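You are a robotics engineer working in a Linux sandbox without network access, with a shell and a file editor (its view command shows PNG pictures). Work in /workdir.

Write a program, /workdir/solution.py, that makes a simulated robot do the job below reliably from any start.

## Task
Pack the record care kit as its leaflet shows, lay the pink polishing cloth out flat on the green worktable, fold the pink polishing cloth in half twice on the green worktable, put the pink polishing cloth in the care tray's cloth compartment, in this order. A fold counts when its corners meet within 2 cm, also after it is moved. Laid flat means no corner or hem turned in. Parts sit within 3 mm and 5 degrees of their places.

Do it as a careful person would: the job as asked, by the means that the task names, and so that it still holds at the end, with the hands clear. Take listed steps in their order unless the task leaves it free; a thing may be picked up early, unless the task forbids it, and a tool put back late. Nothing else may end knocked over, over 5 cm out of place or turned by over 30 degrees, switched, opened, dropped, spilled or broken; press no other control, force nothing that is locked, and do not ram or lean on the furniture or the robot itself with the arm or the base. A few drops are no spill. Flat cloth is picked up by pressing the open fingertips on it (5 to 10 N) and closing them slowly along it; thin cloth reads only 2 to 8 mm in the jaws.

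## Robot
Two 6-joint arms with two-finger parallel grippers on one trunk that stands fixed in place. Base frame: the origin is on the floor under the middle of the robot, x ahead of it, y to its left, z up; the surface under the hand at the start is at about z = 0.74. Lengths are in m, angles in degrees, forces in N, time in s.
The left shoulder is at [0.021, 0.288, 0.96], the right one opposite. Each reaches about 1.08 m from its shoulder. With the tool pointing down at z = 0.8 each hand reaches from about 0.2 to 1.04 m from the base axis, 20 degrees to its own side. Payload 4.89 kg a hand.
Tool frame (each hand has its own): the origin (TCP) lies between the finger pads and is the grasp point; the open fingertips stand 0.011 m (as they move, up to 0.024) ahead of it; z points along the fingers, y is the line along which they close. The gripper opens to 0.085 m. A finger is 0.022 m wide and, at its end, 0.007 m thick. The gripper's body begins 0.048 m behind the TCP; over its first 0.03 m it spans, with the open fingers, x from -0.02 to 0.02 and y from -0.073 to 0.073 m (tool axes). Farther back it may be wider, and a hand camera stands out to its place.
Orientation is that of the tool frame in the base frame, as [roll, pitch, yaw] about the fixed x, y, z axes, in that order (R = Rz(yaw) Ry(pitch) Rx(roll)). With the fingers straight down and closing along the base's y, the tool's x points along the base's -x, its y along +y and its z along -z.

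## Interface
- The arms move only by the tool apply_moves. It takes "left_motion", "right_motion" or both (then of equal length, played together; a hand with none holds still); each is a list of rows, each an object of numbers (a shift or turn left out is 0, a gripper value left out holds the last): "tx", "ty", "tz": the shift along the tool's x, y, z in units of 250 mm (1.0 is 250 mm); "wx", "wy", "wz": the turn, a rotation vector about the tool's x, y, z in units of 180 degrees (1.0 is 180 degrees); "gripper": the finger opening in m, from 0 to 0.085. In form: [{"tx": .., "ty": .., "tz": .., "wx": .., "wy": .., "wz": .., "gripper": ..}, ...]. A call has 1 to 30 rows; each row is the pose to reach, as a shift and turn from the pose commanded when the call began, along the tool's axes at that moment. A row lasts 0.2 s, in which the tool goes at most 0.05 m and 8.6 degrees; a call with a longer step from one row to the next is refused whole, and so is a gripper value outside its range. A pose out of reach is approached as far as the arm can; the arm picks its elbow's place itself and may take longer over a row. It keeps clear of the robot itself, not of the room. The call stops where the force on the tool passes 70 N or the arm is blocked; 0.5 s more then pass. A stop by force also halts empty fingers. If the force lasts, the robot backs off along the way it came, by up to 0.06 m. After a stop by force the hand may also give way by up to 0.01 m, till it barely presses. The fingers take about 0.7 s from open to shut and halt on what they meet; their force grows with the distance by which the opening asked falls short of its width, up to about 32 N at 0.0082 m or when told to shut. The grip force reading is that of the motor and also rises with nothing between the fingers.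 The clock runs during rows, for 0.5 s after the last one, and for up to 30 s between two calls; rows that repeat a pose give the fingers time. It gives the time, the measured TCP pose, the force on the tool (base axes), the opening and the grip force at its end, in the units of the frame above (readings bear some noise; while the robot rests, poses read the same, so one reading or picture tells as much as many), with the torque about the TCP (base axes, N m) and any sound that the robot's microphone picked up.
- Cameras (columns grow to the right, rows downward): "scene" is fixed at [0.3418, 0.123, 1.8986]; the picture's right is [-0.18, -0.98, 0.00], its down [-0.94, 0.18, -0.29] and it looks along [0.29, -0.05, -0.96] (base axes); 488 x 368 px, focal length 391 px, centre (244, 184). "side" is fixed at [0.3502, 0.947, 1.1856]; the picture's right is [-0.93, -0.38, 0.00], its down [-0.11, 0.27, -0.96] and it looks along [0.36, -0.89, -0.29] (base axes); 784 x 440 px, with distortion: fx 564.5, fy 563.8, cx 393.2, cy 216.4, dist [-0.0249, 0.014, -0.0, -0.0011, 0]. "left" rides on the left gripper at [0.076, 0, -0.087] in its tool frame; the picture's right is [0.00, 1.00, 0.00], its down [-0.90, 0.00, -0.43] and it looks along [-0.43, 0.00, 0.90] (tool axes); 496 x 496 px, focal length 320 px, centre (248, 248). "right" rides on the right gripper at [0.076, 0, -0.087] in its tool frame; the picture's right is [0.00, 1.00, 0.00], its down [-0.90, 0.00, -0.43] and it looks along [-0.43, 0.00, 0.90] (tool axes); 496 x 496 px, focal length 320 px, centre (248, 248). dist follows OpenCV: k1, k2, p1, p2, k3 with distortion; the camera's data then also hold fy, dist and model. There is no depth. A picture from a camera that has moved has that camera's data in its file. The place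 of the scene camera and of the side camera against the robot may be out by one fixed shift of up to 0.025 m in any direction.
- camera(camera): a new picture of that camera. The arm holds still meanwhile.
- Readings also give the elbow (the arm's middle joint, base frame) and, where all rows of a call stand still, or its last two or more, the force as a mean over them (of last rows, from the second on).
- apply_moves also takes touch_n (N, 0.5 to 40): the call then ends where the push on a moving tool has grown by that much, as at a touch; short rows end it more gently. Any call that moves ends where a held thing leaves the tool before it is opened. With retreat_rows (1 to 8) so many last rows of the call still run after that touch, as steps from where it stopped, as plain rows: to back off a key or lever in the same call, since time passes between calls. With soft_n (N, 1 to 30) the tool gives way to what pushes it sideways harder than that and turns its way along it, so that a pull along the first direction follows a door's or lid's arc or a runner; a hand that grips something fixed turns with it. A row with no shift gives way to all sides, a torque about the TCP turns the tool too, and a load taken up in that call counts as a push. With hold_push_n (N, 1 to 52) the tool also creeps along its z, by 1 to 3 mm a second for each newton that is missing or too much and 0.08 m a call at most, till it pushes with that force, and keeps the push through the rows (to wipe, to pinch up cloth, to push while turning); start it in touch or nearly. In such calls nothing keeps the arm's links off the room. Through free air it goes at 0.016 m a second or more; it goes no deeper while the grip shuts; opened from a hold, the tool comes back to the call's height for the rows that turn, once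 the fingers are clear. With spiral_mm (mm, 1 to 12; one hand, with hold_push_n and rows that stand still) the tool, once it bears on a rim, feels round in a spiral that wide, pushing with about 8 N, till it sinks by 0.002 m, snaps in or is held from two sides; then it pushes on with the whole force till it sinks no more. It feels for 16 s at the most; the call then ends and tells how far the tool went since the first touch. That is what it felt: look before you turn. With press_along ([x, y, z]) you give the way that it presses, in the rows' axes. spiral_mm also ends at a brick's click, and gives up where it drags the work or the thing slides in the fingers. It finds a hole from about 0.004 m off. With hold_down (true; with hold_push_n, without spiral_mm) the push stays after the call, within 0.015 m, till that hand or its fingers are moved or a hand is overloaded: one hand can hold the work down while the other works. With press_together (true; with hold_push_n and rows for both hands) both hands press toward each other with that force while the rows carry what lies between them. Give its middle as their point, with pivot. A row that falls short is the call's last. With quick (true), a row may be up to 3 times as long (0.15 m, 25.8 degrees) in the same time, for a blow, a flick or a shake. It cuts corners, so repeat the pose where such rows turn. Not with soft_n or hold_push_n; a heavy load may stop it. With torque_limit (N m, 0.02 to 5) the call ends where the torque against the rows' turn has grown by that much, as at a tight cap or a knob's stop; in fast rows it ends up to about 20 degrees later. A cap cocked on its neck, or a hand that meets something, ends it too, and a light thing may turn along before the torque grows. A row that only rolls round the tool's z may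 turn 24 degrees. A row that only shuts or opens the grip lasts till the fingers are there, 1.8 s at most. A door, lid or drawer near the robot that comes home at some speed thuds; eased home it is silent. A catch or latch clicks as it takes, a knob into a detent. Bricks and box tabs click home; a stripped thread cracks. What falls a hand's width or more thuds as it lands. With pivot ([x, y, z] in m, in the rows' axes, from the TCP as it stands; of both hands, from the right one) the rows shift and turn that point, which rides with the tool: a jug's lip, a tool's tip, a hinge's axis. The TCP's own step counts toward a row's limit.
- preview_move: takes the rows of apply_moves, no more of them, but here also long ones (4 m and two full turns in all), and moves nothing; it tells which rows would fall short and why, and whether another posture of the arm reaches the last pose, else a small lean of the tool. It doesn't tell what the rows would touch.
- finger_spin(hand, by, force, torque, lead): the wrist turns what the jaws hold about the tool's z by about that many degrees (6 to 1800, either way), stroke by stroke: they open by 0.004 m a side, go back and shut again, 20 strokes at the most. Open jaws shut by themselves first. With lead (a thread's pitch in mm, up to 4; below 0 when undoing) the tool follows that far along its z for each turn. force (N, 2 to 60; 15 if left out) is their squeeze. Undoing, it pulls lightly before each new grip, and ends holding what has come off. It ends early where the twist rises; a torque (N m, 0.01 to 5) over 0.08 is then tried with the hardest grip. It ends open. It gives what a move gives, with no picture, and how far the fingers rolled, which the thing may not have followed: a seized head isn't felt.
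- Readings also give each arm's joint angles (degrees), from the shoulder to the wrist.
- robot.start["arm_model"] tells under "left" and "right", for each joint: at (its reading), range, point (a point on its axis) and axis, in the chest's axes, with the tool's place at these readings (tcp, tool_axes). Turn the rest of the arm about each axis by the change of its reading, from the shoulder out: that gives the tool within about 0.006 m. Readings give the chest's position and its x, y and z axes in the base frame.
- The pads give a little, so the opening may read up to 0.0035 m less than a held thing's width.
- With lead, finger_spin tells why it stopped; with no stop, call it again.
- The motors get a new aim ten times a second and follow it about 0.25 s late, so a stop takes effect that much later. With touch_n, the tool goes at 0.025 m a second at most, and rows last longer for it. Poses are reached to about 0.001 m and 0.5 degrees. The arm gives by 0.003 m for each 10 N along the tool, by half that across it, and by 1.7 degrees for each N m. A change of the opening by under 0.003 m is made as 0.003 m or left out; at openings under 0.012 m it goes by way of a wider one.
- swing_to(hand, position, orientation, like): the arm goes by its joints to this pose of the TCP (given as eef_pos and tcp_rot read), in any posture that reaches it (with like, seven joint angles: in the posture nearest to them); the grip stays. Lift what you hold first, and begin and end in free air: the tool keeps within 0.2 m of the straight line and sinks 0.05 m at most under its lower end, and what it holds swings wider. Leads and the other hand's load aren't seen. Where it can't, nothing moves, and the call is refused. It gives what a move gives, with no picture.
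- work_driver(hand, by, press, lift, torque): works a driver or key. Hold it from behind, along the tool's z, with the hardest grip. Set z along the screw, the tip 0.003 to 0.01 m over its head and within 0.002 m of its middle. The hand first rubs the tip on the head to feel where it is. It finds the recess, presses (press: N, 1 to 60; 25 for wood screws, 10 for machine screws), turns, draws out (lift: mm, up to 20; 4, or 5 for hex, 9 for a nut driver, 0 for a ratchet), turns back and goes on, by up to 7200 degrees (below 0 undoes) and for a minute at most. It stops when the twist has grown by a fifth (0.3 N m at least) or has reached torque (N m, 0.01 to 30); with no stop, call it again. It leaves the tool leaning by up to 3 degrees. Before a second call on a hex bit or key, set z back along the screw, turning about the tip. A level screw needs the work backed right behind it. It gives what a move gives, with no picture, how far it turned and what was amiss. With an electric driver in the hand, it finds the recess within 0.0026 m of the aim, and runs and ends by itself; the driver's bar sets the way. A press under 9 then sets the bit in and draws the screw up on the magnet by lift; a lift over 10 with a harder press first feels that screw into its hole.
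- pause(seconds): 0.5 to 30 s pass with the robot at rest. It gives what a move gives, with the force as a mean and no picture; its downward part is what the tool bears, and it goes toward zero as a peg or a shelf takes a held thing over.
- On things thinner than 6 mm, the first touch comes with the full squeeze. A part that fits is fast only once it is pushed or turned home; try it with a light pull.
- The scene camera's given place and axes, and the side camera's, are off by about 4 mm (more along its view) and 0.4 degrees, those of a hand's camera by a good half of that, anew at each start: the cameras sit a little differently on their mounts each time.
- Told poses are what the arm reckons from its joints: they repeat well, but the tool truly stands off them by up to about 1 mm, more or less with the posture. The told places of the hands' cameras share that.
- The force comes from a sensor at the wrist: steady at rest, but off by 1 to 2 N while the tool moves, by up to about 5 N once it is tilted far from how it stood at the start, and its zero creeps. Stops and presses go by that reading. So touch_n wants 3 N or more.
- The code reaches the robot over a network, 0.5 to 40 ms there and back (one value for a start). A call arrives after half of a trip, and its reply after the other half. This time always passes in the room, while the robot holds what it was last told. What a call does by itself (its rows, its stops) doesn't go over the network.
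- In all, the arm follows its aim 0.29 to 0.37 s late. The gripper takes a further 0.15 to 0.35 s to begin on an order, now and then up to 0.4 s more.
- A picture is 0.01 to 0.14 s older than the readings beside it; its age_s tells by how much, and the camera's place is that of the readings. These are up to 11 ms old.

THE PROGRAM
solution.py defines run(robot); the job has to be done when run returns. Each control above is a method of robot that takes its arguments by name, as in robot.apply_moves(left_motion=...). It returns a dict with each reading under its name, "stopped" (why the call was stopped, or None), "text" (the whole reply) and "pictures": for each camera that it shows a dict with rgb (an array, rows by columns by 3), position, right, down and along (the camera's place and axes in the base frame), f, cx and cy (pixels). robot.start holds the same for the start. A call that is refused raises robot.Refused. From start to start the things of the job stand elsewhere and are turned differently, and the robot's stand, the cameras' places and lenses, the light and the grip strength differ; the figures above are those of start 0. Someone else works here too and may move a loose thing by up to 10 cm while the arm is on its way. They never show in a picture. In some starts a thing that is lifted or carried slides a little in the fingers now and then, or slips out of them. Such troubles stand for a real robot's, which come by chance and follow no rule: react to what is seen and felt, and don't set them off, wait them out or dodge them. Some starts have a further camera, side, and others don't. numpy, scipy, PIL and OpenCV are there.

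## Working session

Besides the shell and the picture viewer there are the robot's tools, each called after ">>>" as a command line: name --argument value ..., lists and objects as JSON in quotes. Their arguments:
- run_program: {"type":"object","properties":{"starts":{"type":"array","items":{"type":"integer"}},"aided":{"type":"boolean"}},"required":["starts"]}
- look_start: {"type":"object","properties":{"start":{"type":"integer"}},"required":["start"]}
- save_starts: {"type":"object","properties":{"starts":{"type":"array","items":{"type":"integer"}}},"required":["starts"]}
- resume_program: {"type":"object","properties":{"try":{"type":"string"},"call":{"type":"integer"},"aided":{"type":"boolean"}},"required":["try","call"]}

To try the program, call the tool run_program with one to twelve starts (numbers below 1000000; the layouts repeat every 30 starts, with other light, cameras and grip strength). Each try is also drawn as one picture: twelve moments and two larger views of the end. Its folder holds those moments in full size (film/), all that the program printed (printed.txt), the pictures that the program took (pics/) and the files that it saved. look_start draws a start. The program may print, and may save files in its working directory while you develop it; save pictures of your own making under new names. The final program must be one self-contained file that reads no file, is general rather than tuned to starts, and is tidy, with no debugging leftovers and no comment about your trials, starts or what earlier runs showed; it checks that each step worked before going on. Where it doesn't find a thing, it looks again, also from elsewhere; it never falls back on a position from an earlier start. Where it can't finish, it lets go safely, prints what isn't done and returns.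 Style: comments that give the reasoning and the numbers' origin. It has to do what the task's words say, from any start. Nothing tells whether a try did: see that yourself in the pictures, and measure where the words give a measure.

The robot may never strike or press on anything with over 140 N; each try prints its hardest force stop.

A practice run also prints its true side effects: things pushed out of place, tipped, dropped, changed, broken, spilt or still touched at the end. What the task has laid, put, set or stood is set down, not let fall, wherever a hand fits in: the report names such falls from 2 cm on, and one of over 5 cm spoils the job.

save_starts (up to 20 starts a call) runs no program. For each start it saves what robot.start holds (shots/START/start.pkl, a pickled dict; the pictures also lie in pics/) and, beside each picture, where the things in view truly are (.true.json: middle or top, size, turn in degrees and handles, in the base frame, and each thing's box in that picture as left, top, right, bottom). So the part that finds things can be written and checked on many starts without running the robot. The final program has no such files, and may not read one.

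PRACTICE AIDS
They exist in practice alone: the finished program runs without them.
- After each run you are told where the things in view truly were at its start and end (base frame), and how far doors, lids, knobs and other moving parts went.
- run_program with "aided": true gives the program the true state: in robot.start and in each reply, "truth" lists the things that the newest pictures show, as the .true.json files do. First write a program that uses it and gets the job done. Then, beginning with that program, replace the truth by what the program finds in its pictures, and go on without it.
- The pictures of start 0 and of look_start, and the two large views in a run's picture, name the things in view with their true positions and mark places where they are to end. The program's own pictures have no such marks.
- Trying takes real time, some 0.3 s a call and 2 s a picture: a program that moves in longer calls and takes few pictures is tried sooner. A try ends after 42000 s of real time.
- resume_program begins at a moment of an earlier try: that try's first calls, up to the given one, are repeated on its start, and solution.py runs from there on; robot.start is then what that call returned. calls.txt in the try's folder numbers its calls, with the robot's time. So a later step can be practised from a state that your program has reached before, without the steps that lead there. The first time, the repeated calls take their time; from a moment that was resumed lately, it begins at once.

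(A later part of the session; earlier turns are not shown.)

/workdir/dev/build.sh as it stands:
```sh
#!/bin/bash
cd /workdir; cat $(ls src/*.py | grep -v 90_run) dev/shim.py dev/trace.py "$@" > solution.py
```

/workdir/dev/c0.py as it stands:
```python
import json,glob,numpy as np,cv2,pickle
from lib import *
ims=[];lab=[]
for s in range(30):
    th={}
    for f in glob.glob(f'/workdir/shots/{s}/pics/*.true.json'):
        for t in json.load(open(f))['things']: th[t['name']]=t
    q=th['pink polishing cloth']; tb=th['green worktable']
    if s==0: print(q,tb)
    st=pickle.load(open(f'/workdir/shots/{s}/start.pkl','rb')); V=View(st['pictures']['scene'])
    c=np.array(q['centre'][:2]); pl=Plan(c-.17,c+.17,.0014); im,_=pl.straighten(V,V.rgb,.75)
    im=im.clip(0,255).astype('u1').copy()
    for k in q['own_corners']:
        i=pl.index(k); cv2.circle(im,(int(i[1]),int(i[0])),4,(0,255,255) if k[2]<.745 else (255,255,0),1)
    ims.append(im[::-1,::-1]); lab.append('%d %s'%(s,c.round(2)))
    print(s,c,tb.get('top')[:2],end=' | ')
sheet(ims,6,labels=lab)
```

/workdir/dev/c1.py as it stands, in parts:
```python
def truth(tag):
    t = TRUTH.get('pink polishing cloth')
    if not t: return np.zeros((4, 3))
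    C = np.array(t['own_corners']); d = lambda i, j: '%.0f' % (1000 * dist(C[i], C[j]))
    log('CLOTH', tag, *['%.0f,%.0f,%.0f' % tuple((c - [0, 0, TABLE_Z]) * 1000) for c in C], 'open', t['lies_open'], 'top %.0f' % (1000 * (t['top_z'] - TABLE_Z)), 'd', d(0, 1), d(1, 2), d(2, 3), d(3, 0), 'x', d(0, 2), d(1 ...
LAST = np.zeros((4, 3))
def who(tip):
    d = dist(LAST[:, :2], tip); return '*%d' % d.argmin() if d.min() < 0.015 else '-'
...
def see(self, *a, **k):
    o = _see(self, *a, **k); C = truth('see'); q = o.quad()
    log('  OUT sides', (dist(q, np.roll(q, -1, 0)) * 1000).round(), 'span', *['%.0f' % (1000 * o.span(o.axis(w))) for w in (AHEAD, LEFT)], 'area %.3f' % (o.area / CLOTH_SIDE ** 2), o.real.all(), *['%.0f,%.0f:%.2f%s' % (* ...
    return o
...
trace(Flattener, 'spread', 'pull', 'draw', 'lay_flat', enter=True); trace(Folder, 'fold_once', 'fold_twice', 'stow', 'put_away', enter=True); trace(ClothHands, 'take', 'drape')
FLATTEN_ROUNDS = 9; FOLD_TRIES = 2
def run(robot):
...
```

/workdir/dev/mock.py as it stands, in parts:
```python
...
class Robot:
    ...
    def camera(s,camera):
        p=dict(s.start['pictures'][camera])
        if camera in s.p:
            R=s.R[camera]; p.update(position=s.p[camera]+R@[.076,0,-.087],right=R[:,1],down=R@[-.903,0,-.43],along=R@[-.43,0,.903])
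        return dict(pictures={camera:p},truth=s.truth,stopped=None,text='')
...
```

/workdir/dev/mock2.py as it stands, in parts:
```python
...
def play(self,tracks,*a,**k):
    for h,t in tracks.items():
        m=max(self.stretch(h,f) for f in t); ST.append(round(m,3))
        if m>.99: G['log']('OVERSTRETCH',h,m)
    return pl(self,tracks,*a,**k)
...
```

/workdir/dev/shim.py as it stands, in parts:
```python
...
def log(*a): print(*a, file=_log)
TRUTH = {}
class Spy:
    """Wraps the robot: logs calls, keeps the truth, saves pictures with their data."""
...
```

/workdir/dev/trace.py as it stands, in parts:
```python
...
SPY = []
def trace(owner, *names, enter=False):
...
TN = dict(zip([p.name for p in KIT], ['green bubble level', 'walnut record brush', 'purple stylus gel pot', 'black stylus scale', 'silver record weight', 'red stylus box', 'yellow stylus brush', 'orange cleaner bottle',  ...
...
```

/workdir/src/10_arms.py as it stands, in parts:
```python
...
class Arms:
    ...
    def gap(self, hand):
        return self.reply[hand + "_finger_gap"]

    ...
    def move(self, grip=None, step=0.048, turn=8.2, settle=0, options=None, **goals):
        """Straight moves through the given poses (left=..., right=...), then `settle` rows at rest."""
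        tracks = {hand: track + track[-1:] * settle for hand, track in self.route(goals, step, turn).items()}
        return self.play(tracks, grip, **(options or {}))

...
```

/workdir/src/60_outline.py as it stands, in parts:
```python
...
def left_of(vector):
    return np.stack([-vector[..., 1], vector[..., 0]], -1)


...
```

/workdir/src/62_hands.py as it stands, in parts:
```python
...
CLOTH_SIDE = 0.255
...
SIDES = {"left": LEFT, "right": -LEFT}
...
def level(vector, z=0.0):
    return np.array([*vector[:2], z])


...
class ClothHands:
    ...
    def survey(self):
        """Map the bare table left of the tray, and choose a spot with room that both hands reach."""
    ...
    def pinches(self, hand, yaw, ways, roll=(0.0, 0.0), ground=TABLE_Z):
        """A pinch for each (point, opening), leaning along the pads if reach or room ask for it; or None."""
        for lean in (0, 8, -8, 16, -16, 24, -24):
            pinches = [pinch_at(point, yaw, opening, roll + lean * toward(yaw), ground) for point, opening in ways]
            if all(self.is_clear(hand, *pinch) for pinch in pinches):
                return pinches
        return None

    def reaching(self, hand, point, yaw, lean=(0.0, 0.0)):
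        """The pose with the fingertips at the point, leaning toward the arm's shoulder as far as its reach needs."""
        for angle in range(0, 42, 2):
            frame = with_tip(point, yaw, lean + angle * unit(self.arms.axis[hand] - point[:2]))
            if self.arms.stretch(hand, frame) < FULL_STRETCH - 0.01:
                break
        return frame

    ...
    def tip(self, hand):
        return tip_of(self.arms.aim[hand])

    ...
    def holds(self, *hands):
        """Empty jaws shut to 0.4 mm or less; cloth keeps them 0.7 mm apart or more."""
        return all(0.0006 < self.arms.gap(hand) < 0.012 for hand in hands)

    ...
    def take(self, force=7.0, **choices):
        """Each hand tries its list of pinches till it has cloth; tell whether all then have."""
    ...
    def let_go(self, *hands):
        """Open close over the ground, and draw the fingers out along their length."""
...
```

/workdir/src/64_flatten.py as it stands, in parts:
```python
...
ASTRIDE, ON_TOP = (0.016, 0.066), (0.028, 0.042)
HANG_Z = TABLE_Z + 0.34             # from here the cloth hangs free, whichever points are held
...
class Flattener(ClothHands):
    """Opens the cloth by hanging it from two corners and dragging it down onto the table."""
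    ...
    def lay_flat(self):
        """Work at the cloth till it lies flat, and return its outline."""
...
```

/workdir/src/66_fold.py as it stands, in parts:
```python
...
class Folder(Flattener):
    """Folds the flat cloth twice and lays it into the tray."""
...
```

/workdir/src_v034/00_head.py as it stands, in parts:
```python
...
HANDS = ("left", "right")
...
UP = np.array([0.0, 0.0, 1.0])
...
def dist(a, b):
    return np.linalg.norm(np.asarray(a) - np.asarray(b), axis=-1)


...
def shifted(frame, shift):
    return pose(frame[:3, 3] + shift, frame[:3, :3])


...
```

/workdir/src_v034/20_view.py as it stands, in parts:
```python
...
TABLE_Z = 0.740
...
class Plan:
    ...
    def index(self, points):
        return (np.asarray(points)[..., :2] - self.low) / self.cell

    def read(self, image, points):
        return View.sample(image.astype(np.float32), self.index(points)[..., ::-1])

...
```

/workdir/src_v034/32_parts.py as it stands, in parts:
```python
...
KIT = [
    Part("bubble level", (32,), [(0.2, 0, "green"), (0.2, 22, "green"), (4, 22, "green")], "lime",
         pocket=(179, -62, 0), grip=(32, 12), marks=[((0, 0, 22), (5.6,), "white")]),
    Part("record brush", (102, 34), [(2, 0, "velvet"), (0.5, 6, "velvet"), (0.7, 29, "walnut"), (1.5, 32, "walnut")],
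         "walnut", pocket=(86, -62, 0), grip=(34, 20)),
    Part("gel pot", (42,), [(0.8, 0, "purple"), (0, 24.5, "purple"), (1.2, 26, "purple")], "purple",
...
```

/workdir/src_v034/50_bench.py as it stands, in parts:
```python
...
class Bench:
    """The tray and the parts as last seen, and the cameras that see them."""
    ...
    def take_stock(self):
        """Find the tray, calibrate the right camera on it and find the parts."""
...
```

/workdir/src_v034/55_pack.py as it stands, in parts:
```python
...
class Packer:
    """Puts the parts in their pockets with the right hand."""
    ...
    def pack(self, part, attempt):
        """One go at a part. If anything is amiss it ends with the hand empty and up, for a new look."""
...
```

```bash
cd /workdir && cat src/50_bench.py && sed -n '/def pack_all/,$p;/def all_seated/,/^$/p' src/55_pack.py | head -90; cat dev/p1.py
```

```text
# ------------------------------------------------------------------------------------------------
# What is known of the bench
# ------------------------------------------------------------------------------------------------

SAFE_Z = 0.89                       # the TCP's height at which shut fingers pass over the tall bottle
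PARKED = {"left": tool([0.40, 0.60, 1.05]), "right": tool([0.42, -0.45, 1.05])}
TRAY_MET = 0.35                     # a true fit meets about 0.7 of the tray's borders, a false one under 0.2


def overlook(point, height, yaw=0.0, lean=12.0):
    """A tool pose whose camera is that high over the table and has the point clear of the fingers."""
    frame = tool(np.zeros(3), yaw, lean * toward(yaw))
    eye = np.array([*(np.asarray(point)[:2] - 0.03 * height * toward(yaw)), TABLE_Z + height])
    return shifted(frame, eye - apply(frame, CAMERA_IN_TOOL[:3, 3]))


@functools.lru_cache(maxsize=None)
def hand_points(opening):
    """Points over the gripper, its camera and the wrist, for clearance checks; the first 60 are on a fingertip."""
    weights = np.array([np.prod(np.where(list(itertools.product((0, 1), repeat=3)), mix, 1 - np.array(mix)), 1)
                        for mix in itertools.product((0, 0.33, 0.67, 1), (0, 0.25, 0.5, 0.75, 1), (0, 0.5, 1))])
    camera = [(x, y, z) for z in (-0.072, -0.125) for x in (0.04, 0.10) for y in (-0.028, 0.028)]
    wrist = [(x, y, z) for z in (-0.16, -0.30) for x in (-0.06, 0.06) for y in (-0.06, 0.06)]
    return np.vstack([weights @ block for block in [*hand_blocks(opening), np.array(camera), np.array(wrist)]])


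class Bench:
    """The tray and the parts as last seen, and the cameras that see them."""

    def __init__(self, robot):
        self.robot = robot
        self.arms = Arms(robot)
        self.mount = {hand: np.eye(4) for hand in HANDS}
        self.tray = None
        self.loose = {}             # part -> frame
        self.packed = []
        self.wide_views = []

    def look(self, hand):
        picture = self.robot.camera(camera=hand)["pictures"][hand]
        return View(picture, self.mount[hand], self.arms.gap(hand))

    def view_from(self, hand, frame):
        """Go there over the top of everything, and take a picture."""
        here = self.arms.aim[hand]
        way = [at_height(here, SAFE_Z)] if here[2, 3] < SAFE_Z - 0.005 else []
        self.arms.travel(**{hand: way + [frame]})
        return self.look(hand)

    def places(self):
        return {**self.loose, **{part: self.tray @ part.pocket for part in self.packed}}

    def clearance(self, points, but=None):
        """The least distance of these points from the parts and the tray."""
        local = apply(inverse(self.tray), points)
        foam, cloth = (outside(size, local - [x, 0, 0]) for x, size in (FOAM_BAY, CLOTH_BAY))
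        walls = np.maximum(outside(TRAY_SIZE, local), -np.minimum(foam, cloth))
        least = min(block_distance(across, local[:, 2] - top).min()
                    for across, top in ((walls, TRAY_TOP), (foam, FOAM_TOP), (cloth, POCKET_FLOOR)))
        for part, frame in self.places().items():
            near = points[dist(points, part.middle(frame)) < np.hypot(part.radius, part.height / 2) + 0.03]
            if part is not but and len(near):
                least = min(least, part.distance(apply(inverse(frame), near)).min())
        return least

    def without_parts(self, view, extra=()):
        """A copy of the view in which the known parts block the sight."""
        other = copy.copy(view)
        other.clear = view.clear.copy()
        for part, frame in [*self.places().items(), *extra]:
            other.hide(apply(frame, part.edge))
        return other

    def track_tray(self, views, held=()):
        """Bring the tray's place up to date, searching if it has been moved; False if it isn't to be seen."""
        def fit_from(frame):
            self.tray = frame
            return refine_tray(frame, [self.without_parts(view, held) for view in views], self.packed)[::2]

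        before = self.tray
        fits = [] if before is None else [fit_from(before)]
        if not fits or fits[0][1] < 1.5 * TRAY_MET:
            fits.append(fit_from(search_tray(views, self.packed, before)))
        frame, met = max(fits, key=lambda fit: fit[1])
        # In deep shade few borders are met; then it does if the search comes out at the old place.
        seen = met > TRAY_MET or (before is not None and dist(fits[1][0][:3, 3], before[:3, 3]) < 0.003)
        self.tray = frame if seen else before
        return seen

    def calibrate(self, hand, far_views):
        """A hand camera sits some millimetres off its told place, more than the pockets' 1 mm of play.

        Seen from three sides, the tray gives its own place and the camera's seat together.
        """
        for _ in range(3):
            middle = apply(self.tray, [FOAM_BAY[0], 0, 0])[:2]
            slack = self.arms.slack_yaw(hand, middle)
            views = [self.view_from(hand, tool([*(middle + 0.04 * toward(slack + yaw)), z], slack + yaw))
                     for yaw, z in ((-100, 0.90), (5, 0.95), (110, 0.89))]
            frame, mount, met = refine_tray(self.tray, views + far_views, self.packed, mount=self.mount[hand])
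            if min(refine_tray(frame, [view], self.packed, reaches=(2,))[2] for view in views) > TRAY_MET:
                self.tray, self.mount[hand] = frame, mount
                return
            # The views disagree, so the tray was moved meanwhile.
            for view in views + far_views:
                view.frame = view.told @ self.mount[hand]
            far_views = [self.view_from(hand, overlook(middle, 0.42))]
            self.track_tray(far_views)
        raise GiveUp("the tray could not be measured")

    def overview(self, round_number=0):
        """Views of the right half of the table from high up; each further round stands elsewhere."""
        offset = 0.07 * toward(137 * round_number) * (round_number > 0)
        middle = np.array([0.53, -0.20]) if self.tray is None else self.tray[:2, 3] - [0.08, 0]
        spots = [middle + offset + [0, y] for y in (-0.14, 0.03, 0.20, 0.37)[:3 + (round_number > 0)]]
        spots.sort(key=lambda spot: spot[1] * np.sign(middle[1] - self.arms.aim["right"][1, 3] + 1e-6))
        self.wide_views = [self.view_from("right", overlook(spot, 0.42)) for spot in spots]
        return self.wide_views

    def take_stock(self):
        """Find the tray, calibrate the right camera on it and find the parts."""
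        self.arms.travel(grip={hand: WIDE_OPEN for hand in HANDS}, left=PARKED["left"],
                         right=overlook([0.53, -0.34], 0.42))
        for round_number in range(4):
            views = self.overview(round_number)
            if self.track_tray(views):
                self.calibrate("right", views)
                self.loose = search_parts(KIT, views, self.tray, {})
                return
        raise GiveUp("the tray was not found")

    def recheck(self, views):
        """Drop what these views should show and don't, and look in them for what is missing."""
        for part, frame in list(self.loose.items()):
            shown = [view for view in views if view.sees(view.project(apply(frame, part.edge))).mean() > 0.8]
            if shown:
                score, frame = slide(part, [frame], shown, square_of_shifts(0.004, 0.001))[0]
                if likeness(part, frame, shown)[0] < DOUBTFUL:
                    del self.loose[part]
        missing = [part for part in KIT if part not in self.places()]
        if missing:
            self.loose.update(search_parts(missing, views, self.tray, self.places()))

    def is_seated(self, part, views):
        """Whether the views show the part down in its pocket; one on the rim stands 10 mm higher."""
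        home = self.tray @ part.pocket
        frame = refine(part.seated, home, views, (0, 1) if part.round else (0, 1, 5), (4, 3, 2))
        return (dist(frame[:3, 3], home[:3, 3]) < 0.0025 and turn_between(frame, home) < 4
                and likeness(part.seated, frame, views)[0] > DOUBTFUL)

    def hunt(self, part):
        """Search the table and the tray for a lost part, from new places each time."""
        for round_number in range(4):
            views = self.overview(round_number)
            self.track_tray(views)
            self.recheck(views)
            if part not in self.loose:
                self.loose.update(search_parts([part], views, self.tray, self.places(), on_tray=True))
            if part in self.loose:
                return
        raise GiveUp(f"the {part.name} was not found")


    def pack_all(self):
        bench, tries = self.bench, collections.Counter()
        while len(bench.packed) < len(KIT) or not self.all_seated():
            part = next(part for part in KIT if part not in bench.packed)
            tries[part] += 1
            if tries[part] > 12:
                raise GiveUp(f"the {part.name} could not be packed")
            self.pack(part, tries[part])

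    def all_seated(self):
    def all_seated(self):
        """A last look at the whole kit; what isn't seated counts as loose again."""
        """A last look at the whole kit; what isn't seated counts as loose again."""
        bench = self.bench
        bench = self.bench
        middle = apply(bench.tray, [FOAM_BAY[0], 0, 0])
        middle = apply(bench.tray, [FOAM_BAY[0], 0, 0])
        doubted = list(bench.packed)
        doubted = list(bench.packed)
        for offset in ([0.02, 0], [-0.03, 0.07], [0.07, -0.07]):
        for offset in ([0.02, 0], [-0.03, 0.07], [0.07, -0.07]):
            view = bench.view_from("right", overlook(middle[:2] + offset, 0.27))
            view = bench.view_from("right", overlook(middle[:2] + offset, 0.27))
            bench.track_tray([view])
            bench.track_tray([view])
            doubted = [part for part in doubted if not bench.is_seated(part, [view])]
            doubted = [part for part in doubted if not bench.is_seated(part, [view])]
            if not doubted:
            if not doubted:
                return True
                return True
        for part in doubted:
        for part in doubted:
            self.unpack(part)
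            self.unpack(part)
        return False
        return False


    def unpack(self, part):
        self.bench.packed.remove(part)
        self.bench.loose[part] = self.bench.tray @ part.pocket

    def pack(self, part, attempt):
        """One go at a part. If anything is amiss it ends with the hand empty and up, for a new look."""
        if part not in self.bench.loose:
            self.bench.hunt(part)
        view = self.look_over(part, attempt)
        if view is None or not self.pick(part, view):
            return
        if not self.insert() and self.holding():
            self.set_down()
        if self.part is not None:       # it has slipped out, and is searched for in the next go
            self.let_go(self.width + RELEASE)

    def look_over(self, part, attempt):
        """A view of the part from above and a little aside, from a new side in each attempt.

        None if the part has gone, or if it sits in its pocket after all.
        """
        bench = self.bench
        place = part.middle(bench.loose.pop(part))[:2]
        aside = 0.05 * toward(bearing(bench.tray[:2, 3] - place) + 100 * (attempt - 1))
        view = bench.view_from("right", overlook(place + aside, 0.29))
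        bench.track_tray([view])
        if dist(place, apply(bench.tray, part.pocket[:3, 3])[:2]) < 0.01 and bench.is_seated(part, [view]):
            bench.packed.append(part)
            return None
        bench.loose.update(search_parts([part], [view], bench.tray, bench.places(), hints=[place]))
        bench.recheck([view])
        return view if part in bench.loose else None

    # Choosing the grasp

    def seats(self, part, grasp, width):
        """Tool poses that have the part in its pocket and room to let go, best first, each with its merit."""
        bench, options = self.bench, []
        points = hand_points(round(width + RELEASE, 3))
        middle = apply(bench.tray, [FOAM_BAY[0], 0, 0])
        for yaw in range(0, 360, 15 if part.round else 180):
            frame = bench.tray @ part.pocket @ pose(np.zeros(3), spin(UP, yaw)) @ grasp
            if self.arms.wrist_allows("right", frame) and lean_of(frame) < 20:
                room = bench.clearance(apply(frame, points), part)
                merit = (min(room, 0.002)
                         - 0.004 * dist(apply(frame, CAMERA_IN_TOOL[:3, 3])[:2], middle[:2])   # a view of the tray
                         - 3e-6 * abs(self.arms.split("right", frame)[1])
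                         - 0.002 * (not part.round and bool(part.marks) and yaw == 180))       # labels all one way
                if room > -0.0005:
                    options.append((merit, frame))
        return sorted(options, key=lambda option: -option[0])
trace(Packer, 'pack', 'pick', 'insert', 'set_down', 'all_seated', 'look_over', enter=True)
trace(Bench, 'hunt', 'calibrate', 'take_stock', enter=True)
trace(Packer, 'choose_grasp', 'carry', 'confirm'); trace(Bench, 'is_seated'); trace(None, 'search_parts')
_tt = Bench.track_tray
def _tt2(self, *a):
    r = _tt(self, *a); t = TRUTH.get('record care tray')
    if t and self.tray is not None:
        e = (self.tray[:2, 3] - t['centre'][:2]) * 1000
        if not r or np.hypot(*e) > 2.2: log('  TRAYOFF', r, e.round(1))
    return r
Bench.track_tray = _tt2
_fa = fit_at
def fit_at(part, *a):
    r = _fa(part, *a); t = TRUTH.get(TN[part.name])
    log('  fit', part.name, '%.2f' % r[0], _short(r[1]), *([((part.middle(r[1]) - t['centre']) * 1000).round(1), t['tilt']] if t else [])); return r
_lh = Packer.look_at_held
def _lh2(self, view):
    old = self.held; _lh(self, view); t = TRUTH.get(TN[self.part.name]); H = self.arms.pose('right'); m = self.part.middle
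    log('  HELD', self.part.name, 'change', ((m(self.held) - m(old)) * 1000).round(1), '%.1f' % turn_between(old, self.held), *(['true', ((apply(inverse(H), t['centre']) - m(old)) * 1000).round(1), t['tilt']] if t else []))
    _pickle.dump(old, open('held%03d.pkl' % SPY[0].n, 'wb'))
Packer.look_at_held = _lh2
def run(robot):
    r = Spy(robot); SPY.append(r); bench = Bench(r)
    try:
        bench.take_stock(); _pickle.dump(bench.mount, open('mount.pkl', 'wb'))
        Packer(bench).pack_all()
    except GiveUp as e: log('GIVEUP', e)
    except Exception:
        import traceback; log('CRASH', traceback.format_exc())
    r.camera('scene'); report_parts()
```

```bash
cd /workdir && cp -r src src_v035 && python - <<'E'
s=open('dev/c1.py').read()
head=s[:s.index('FLATTEN_ROUNDS = 9')]
open('dev/c0.py','w').write(head+'''
def prepare(robot):
    """Stock, the two parts left of the board, survey."""
    r = Spy(robot); SPY.append(r); bench = Bench(r)
    bench.take_stock(); _pickle.dump((bench.mount, bench.tray), open('mount.pkl', 'wb'))
    if not _os.environ.get('NOPACK'):
        packer = Packer(bench)
        for part in [p for p in KIT if TN[p.name].startswith(('silver', 'blue'))]:
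            for k in range(1, 5):
                if part not in bench.packed and (part not in bench.loose or part.middle(bench.loose[part])[1] > bench.tray[1, 3] + 0.12 or k > 1): packer.pack(part, k)
    f = Folder(bench); f.survey(); return r, f
def variant(n, salt=0):
    import zlib
    return zlib.crc32(repr((salt, SPY[0].start['pictures']['scene']['rgb'][::40, ::40].sum())).encode()) % n
def guarded(body):
    def run(robot):
        try: body(*prepare(robot)); log('DONE')
        except GiveUp as e: log('GIVEUP', e)
        except Exception:
            import traceback; log('CRASH', traceback.format_exc())
        SPY[0].camera('scene'); truth('end')
    return run
def cheat():
    """Corner chances and pairs from the truth."""
    def worth(self, c): return (1.0 if dist(LAST[:, :2], c.tip).min() < 0.009 else 0.3 if who(c.tip) != '-' else 0.05) * c.chance * 0.4 ** sum(dist(c.tip, p) < 0.04 for p in self.tried)
    Flattener.worth = worth
    old = Flattener.pairs
    def pairs(self, cloth, corners):
        odd = lambda a, b: (dist(LAST[:, :2], a.tip).argmin() - dist(LAST[:, :2], b.tip).argmin()) % 2
        return sorted([(w * (1 if odd(a, b) else 0.05), a, b) for w, a, b in old(self, cloth, corners)], key=lambda e: -e[0])
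    Flattener.pairs = pairs
''')
E
cat > dev/e1.py <<'E'
cheat()
def watch(self, tag, way, side=False):
    SPY[0].camera('side' if side else 'scene'); C = np.array(TRUTH['pink polishing cloth']['own_corners'])
    tips = [self.tip(h) for h in HANDS]; mid = np.mean(tips, 0); a, b = [dist(C, t).argmin() for t in tips]; rest = [k for k in range(4) if k not in (a, b)]
    rest.sort(key=lambda k: -C[k, 1])
    log('  WATCH', tag.ljust(7), *['%d: lead %3.0f drop %3.0f;' % (k, 1000 * (C[k] - mid)[:2] @ way, 1000 * (mid - C[k])[2]) for k in [a, b] + rest], 'bottom %.0f' % (1000 * dist(C[rest[0]], C[rest[-1]])), 'gaps %.1f %.1f' % tuple(1000 * self.arms.gap(h) for h in HANDS))
def hanging(self, way, apart, yaws, z, lean=0.0, back=0.0):
    middle = self.spot - way * (CLOTH_SIDE / 2 + 0.03 + back)
    return {hand: self.reaching(hand, level(middle + SIDES[hand] * apart / 2, z), yaws[hand], -lean * way) for hand in HANDS}
Flattener.hanging = hanging
Flattener.pinches_for = lambda self, hand, corner, yaw: self.pinches(hand, yaw, [(corner.tip - d * corner.out, o) for d, o in (((0.012, 0.058) if variant(2, 1) else ASTRIDE), (0.018, 0.070))],
    ground=max(map(self.ground_at, [corner.tip - 0.016 * corner.out + side * left_of(corner.out) for side in (-0.035, 0.035)])))
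def pause(self, s): self.arms.reply = SPY[0].pause(seconds=s)
def shake(self, vector, beats):
    base = dict(self.arms.aim)
    self.arms.play({h: [shifted(base[h], k * np.array(vector)) for k in beats] for h in HANDS}, quick=True)
def spread(self, pinches, yaws, way):
    apart = lambda: dist(*map(self.tip, HANDS))
    lean = 40.0 * variant(2, 2) * (way[0] > 0); log('  VAR shallow', variant(2, 1), 'lean', lean)
    if not self.take(**pinches):
        self.tried += [self.tip(hand)[:2] for hand in HANDS if not self.holds(hand)]
    elif (self.arms.move(**{hand: shifted(self.arms.aim[hand], 0.12 * UP) for hand in HANDS})
          and self.arms.move(**self.hanging(way, apart() - 0.01, yaws, HANG_Z, lean))):
        self.arms.move(step=0.005, options={"touch_n": 3}, **self.hanging(way, 1.45 * CLOTH_SIDE, yaws, HANG_Z, lean))
        self.arms.move(**self.hanging(way, apart() - 0.005, yaws, HANG_Z, lean))
        watch(self, 't0', way); pause(self, 0.5); watch(self, 't.5', way); pause(self, 2.0); watch(self, 't2.5', way, True)
        shake(self, level(0.04 * way), [1, 1, -1, -1, 1, 1, -1, -1, 0, 0]); watch(self, 'swung', way); pause(self, 1.5); watch(self, 'swung+', way, True)
        if self.holds(*HANDS) and self.arms.move(**self.hanging(way, apart(), yaws, TABLE_Z + CLOTH_SIDE + 0.02, lean)):
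            starts = {h: self.tip(h)[:2] for h in HANDS}; length = CLOTH_SIDE + 0.02
            marks = [(0.035, 0.255), (0.07, 0.235), (0.105, 0.21), (0.14, 0.175), (0.175, 0.135), (0.21, 0.09), (0.24, 0.045), (0.26, 0.015), (0.27, 0.006), (0.285, 0.004)]
            tracks = {h: [self.reaching(h, level(starts[h] + way * run, TABLE_Z + z), yaws[h], -lean * way * min(1, (z - 0.004) / 0.2)) for run, z in marks] for h in HANDS}
            self.arms.move(step=0.03, **{h: t[:4] for h, t in tracks.items()}); watch(self, 'landing', way, True)
            if self.arms.move(step=0.03, **{h: t[4:] for h, t in tracks.items()}) and self.holds(*HANDS):
                self.place, self.tried = self.spot, [self.tip(hand)[:2] for hand in HANDS]
                watch(self, 'down', way, True); SPY[0].camera('left'); SPY[0].camera('right')
    self.let_go(*HANDS)
Flattener.spread = spread; trace(Flattener, 'spread', enter=True)
FLATTEN_ROUNDS = 5
def lies_flat(cloth): return False
def body(r, f):
    try: f.lay_flat()
    except GiveUp: f.see()
run = guarded(body)
E
dev/build.sh dev/p1.py dev/c0.py dev/e1.py; python dev/mock2.py 8; tail -5 /tmp/mock/log.txt | cut -c1-200; grep -c . /tmp/mock/log.txt; grep -E "CRASH|Error|OVERS" -A8 /tmp/mock/log.txt | head -30
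```

```text
8 sim time 176 max stretch 0.884
CLOTH see 704,432,2 715,345,4 736,227,1 580,340,1 open 0.33 top 57 d 88 120 193 154 x 207 135
  OUT sides [255. 256. 258. 255.] span 257 256 area 1.006 True 708,328:0.87- 452,328:0.87- 708,72:0.85- 452,73:0.84-
DONE
 [155] pic v051 scene lay_flat:
CLOTH end 704,432,2 715,345,4 736,227,1 580,340,1 open 0.33 top 57 d 88 120 193 154 x 207 135
230
```

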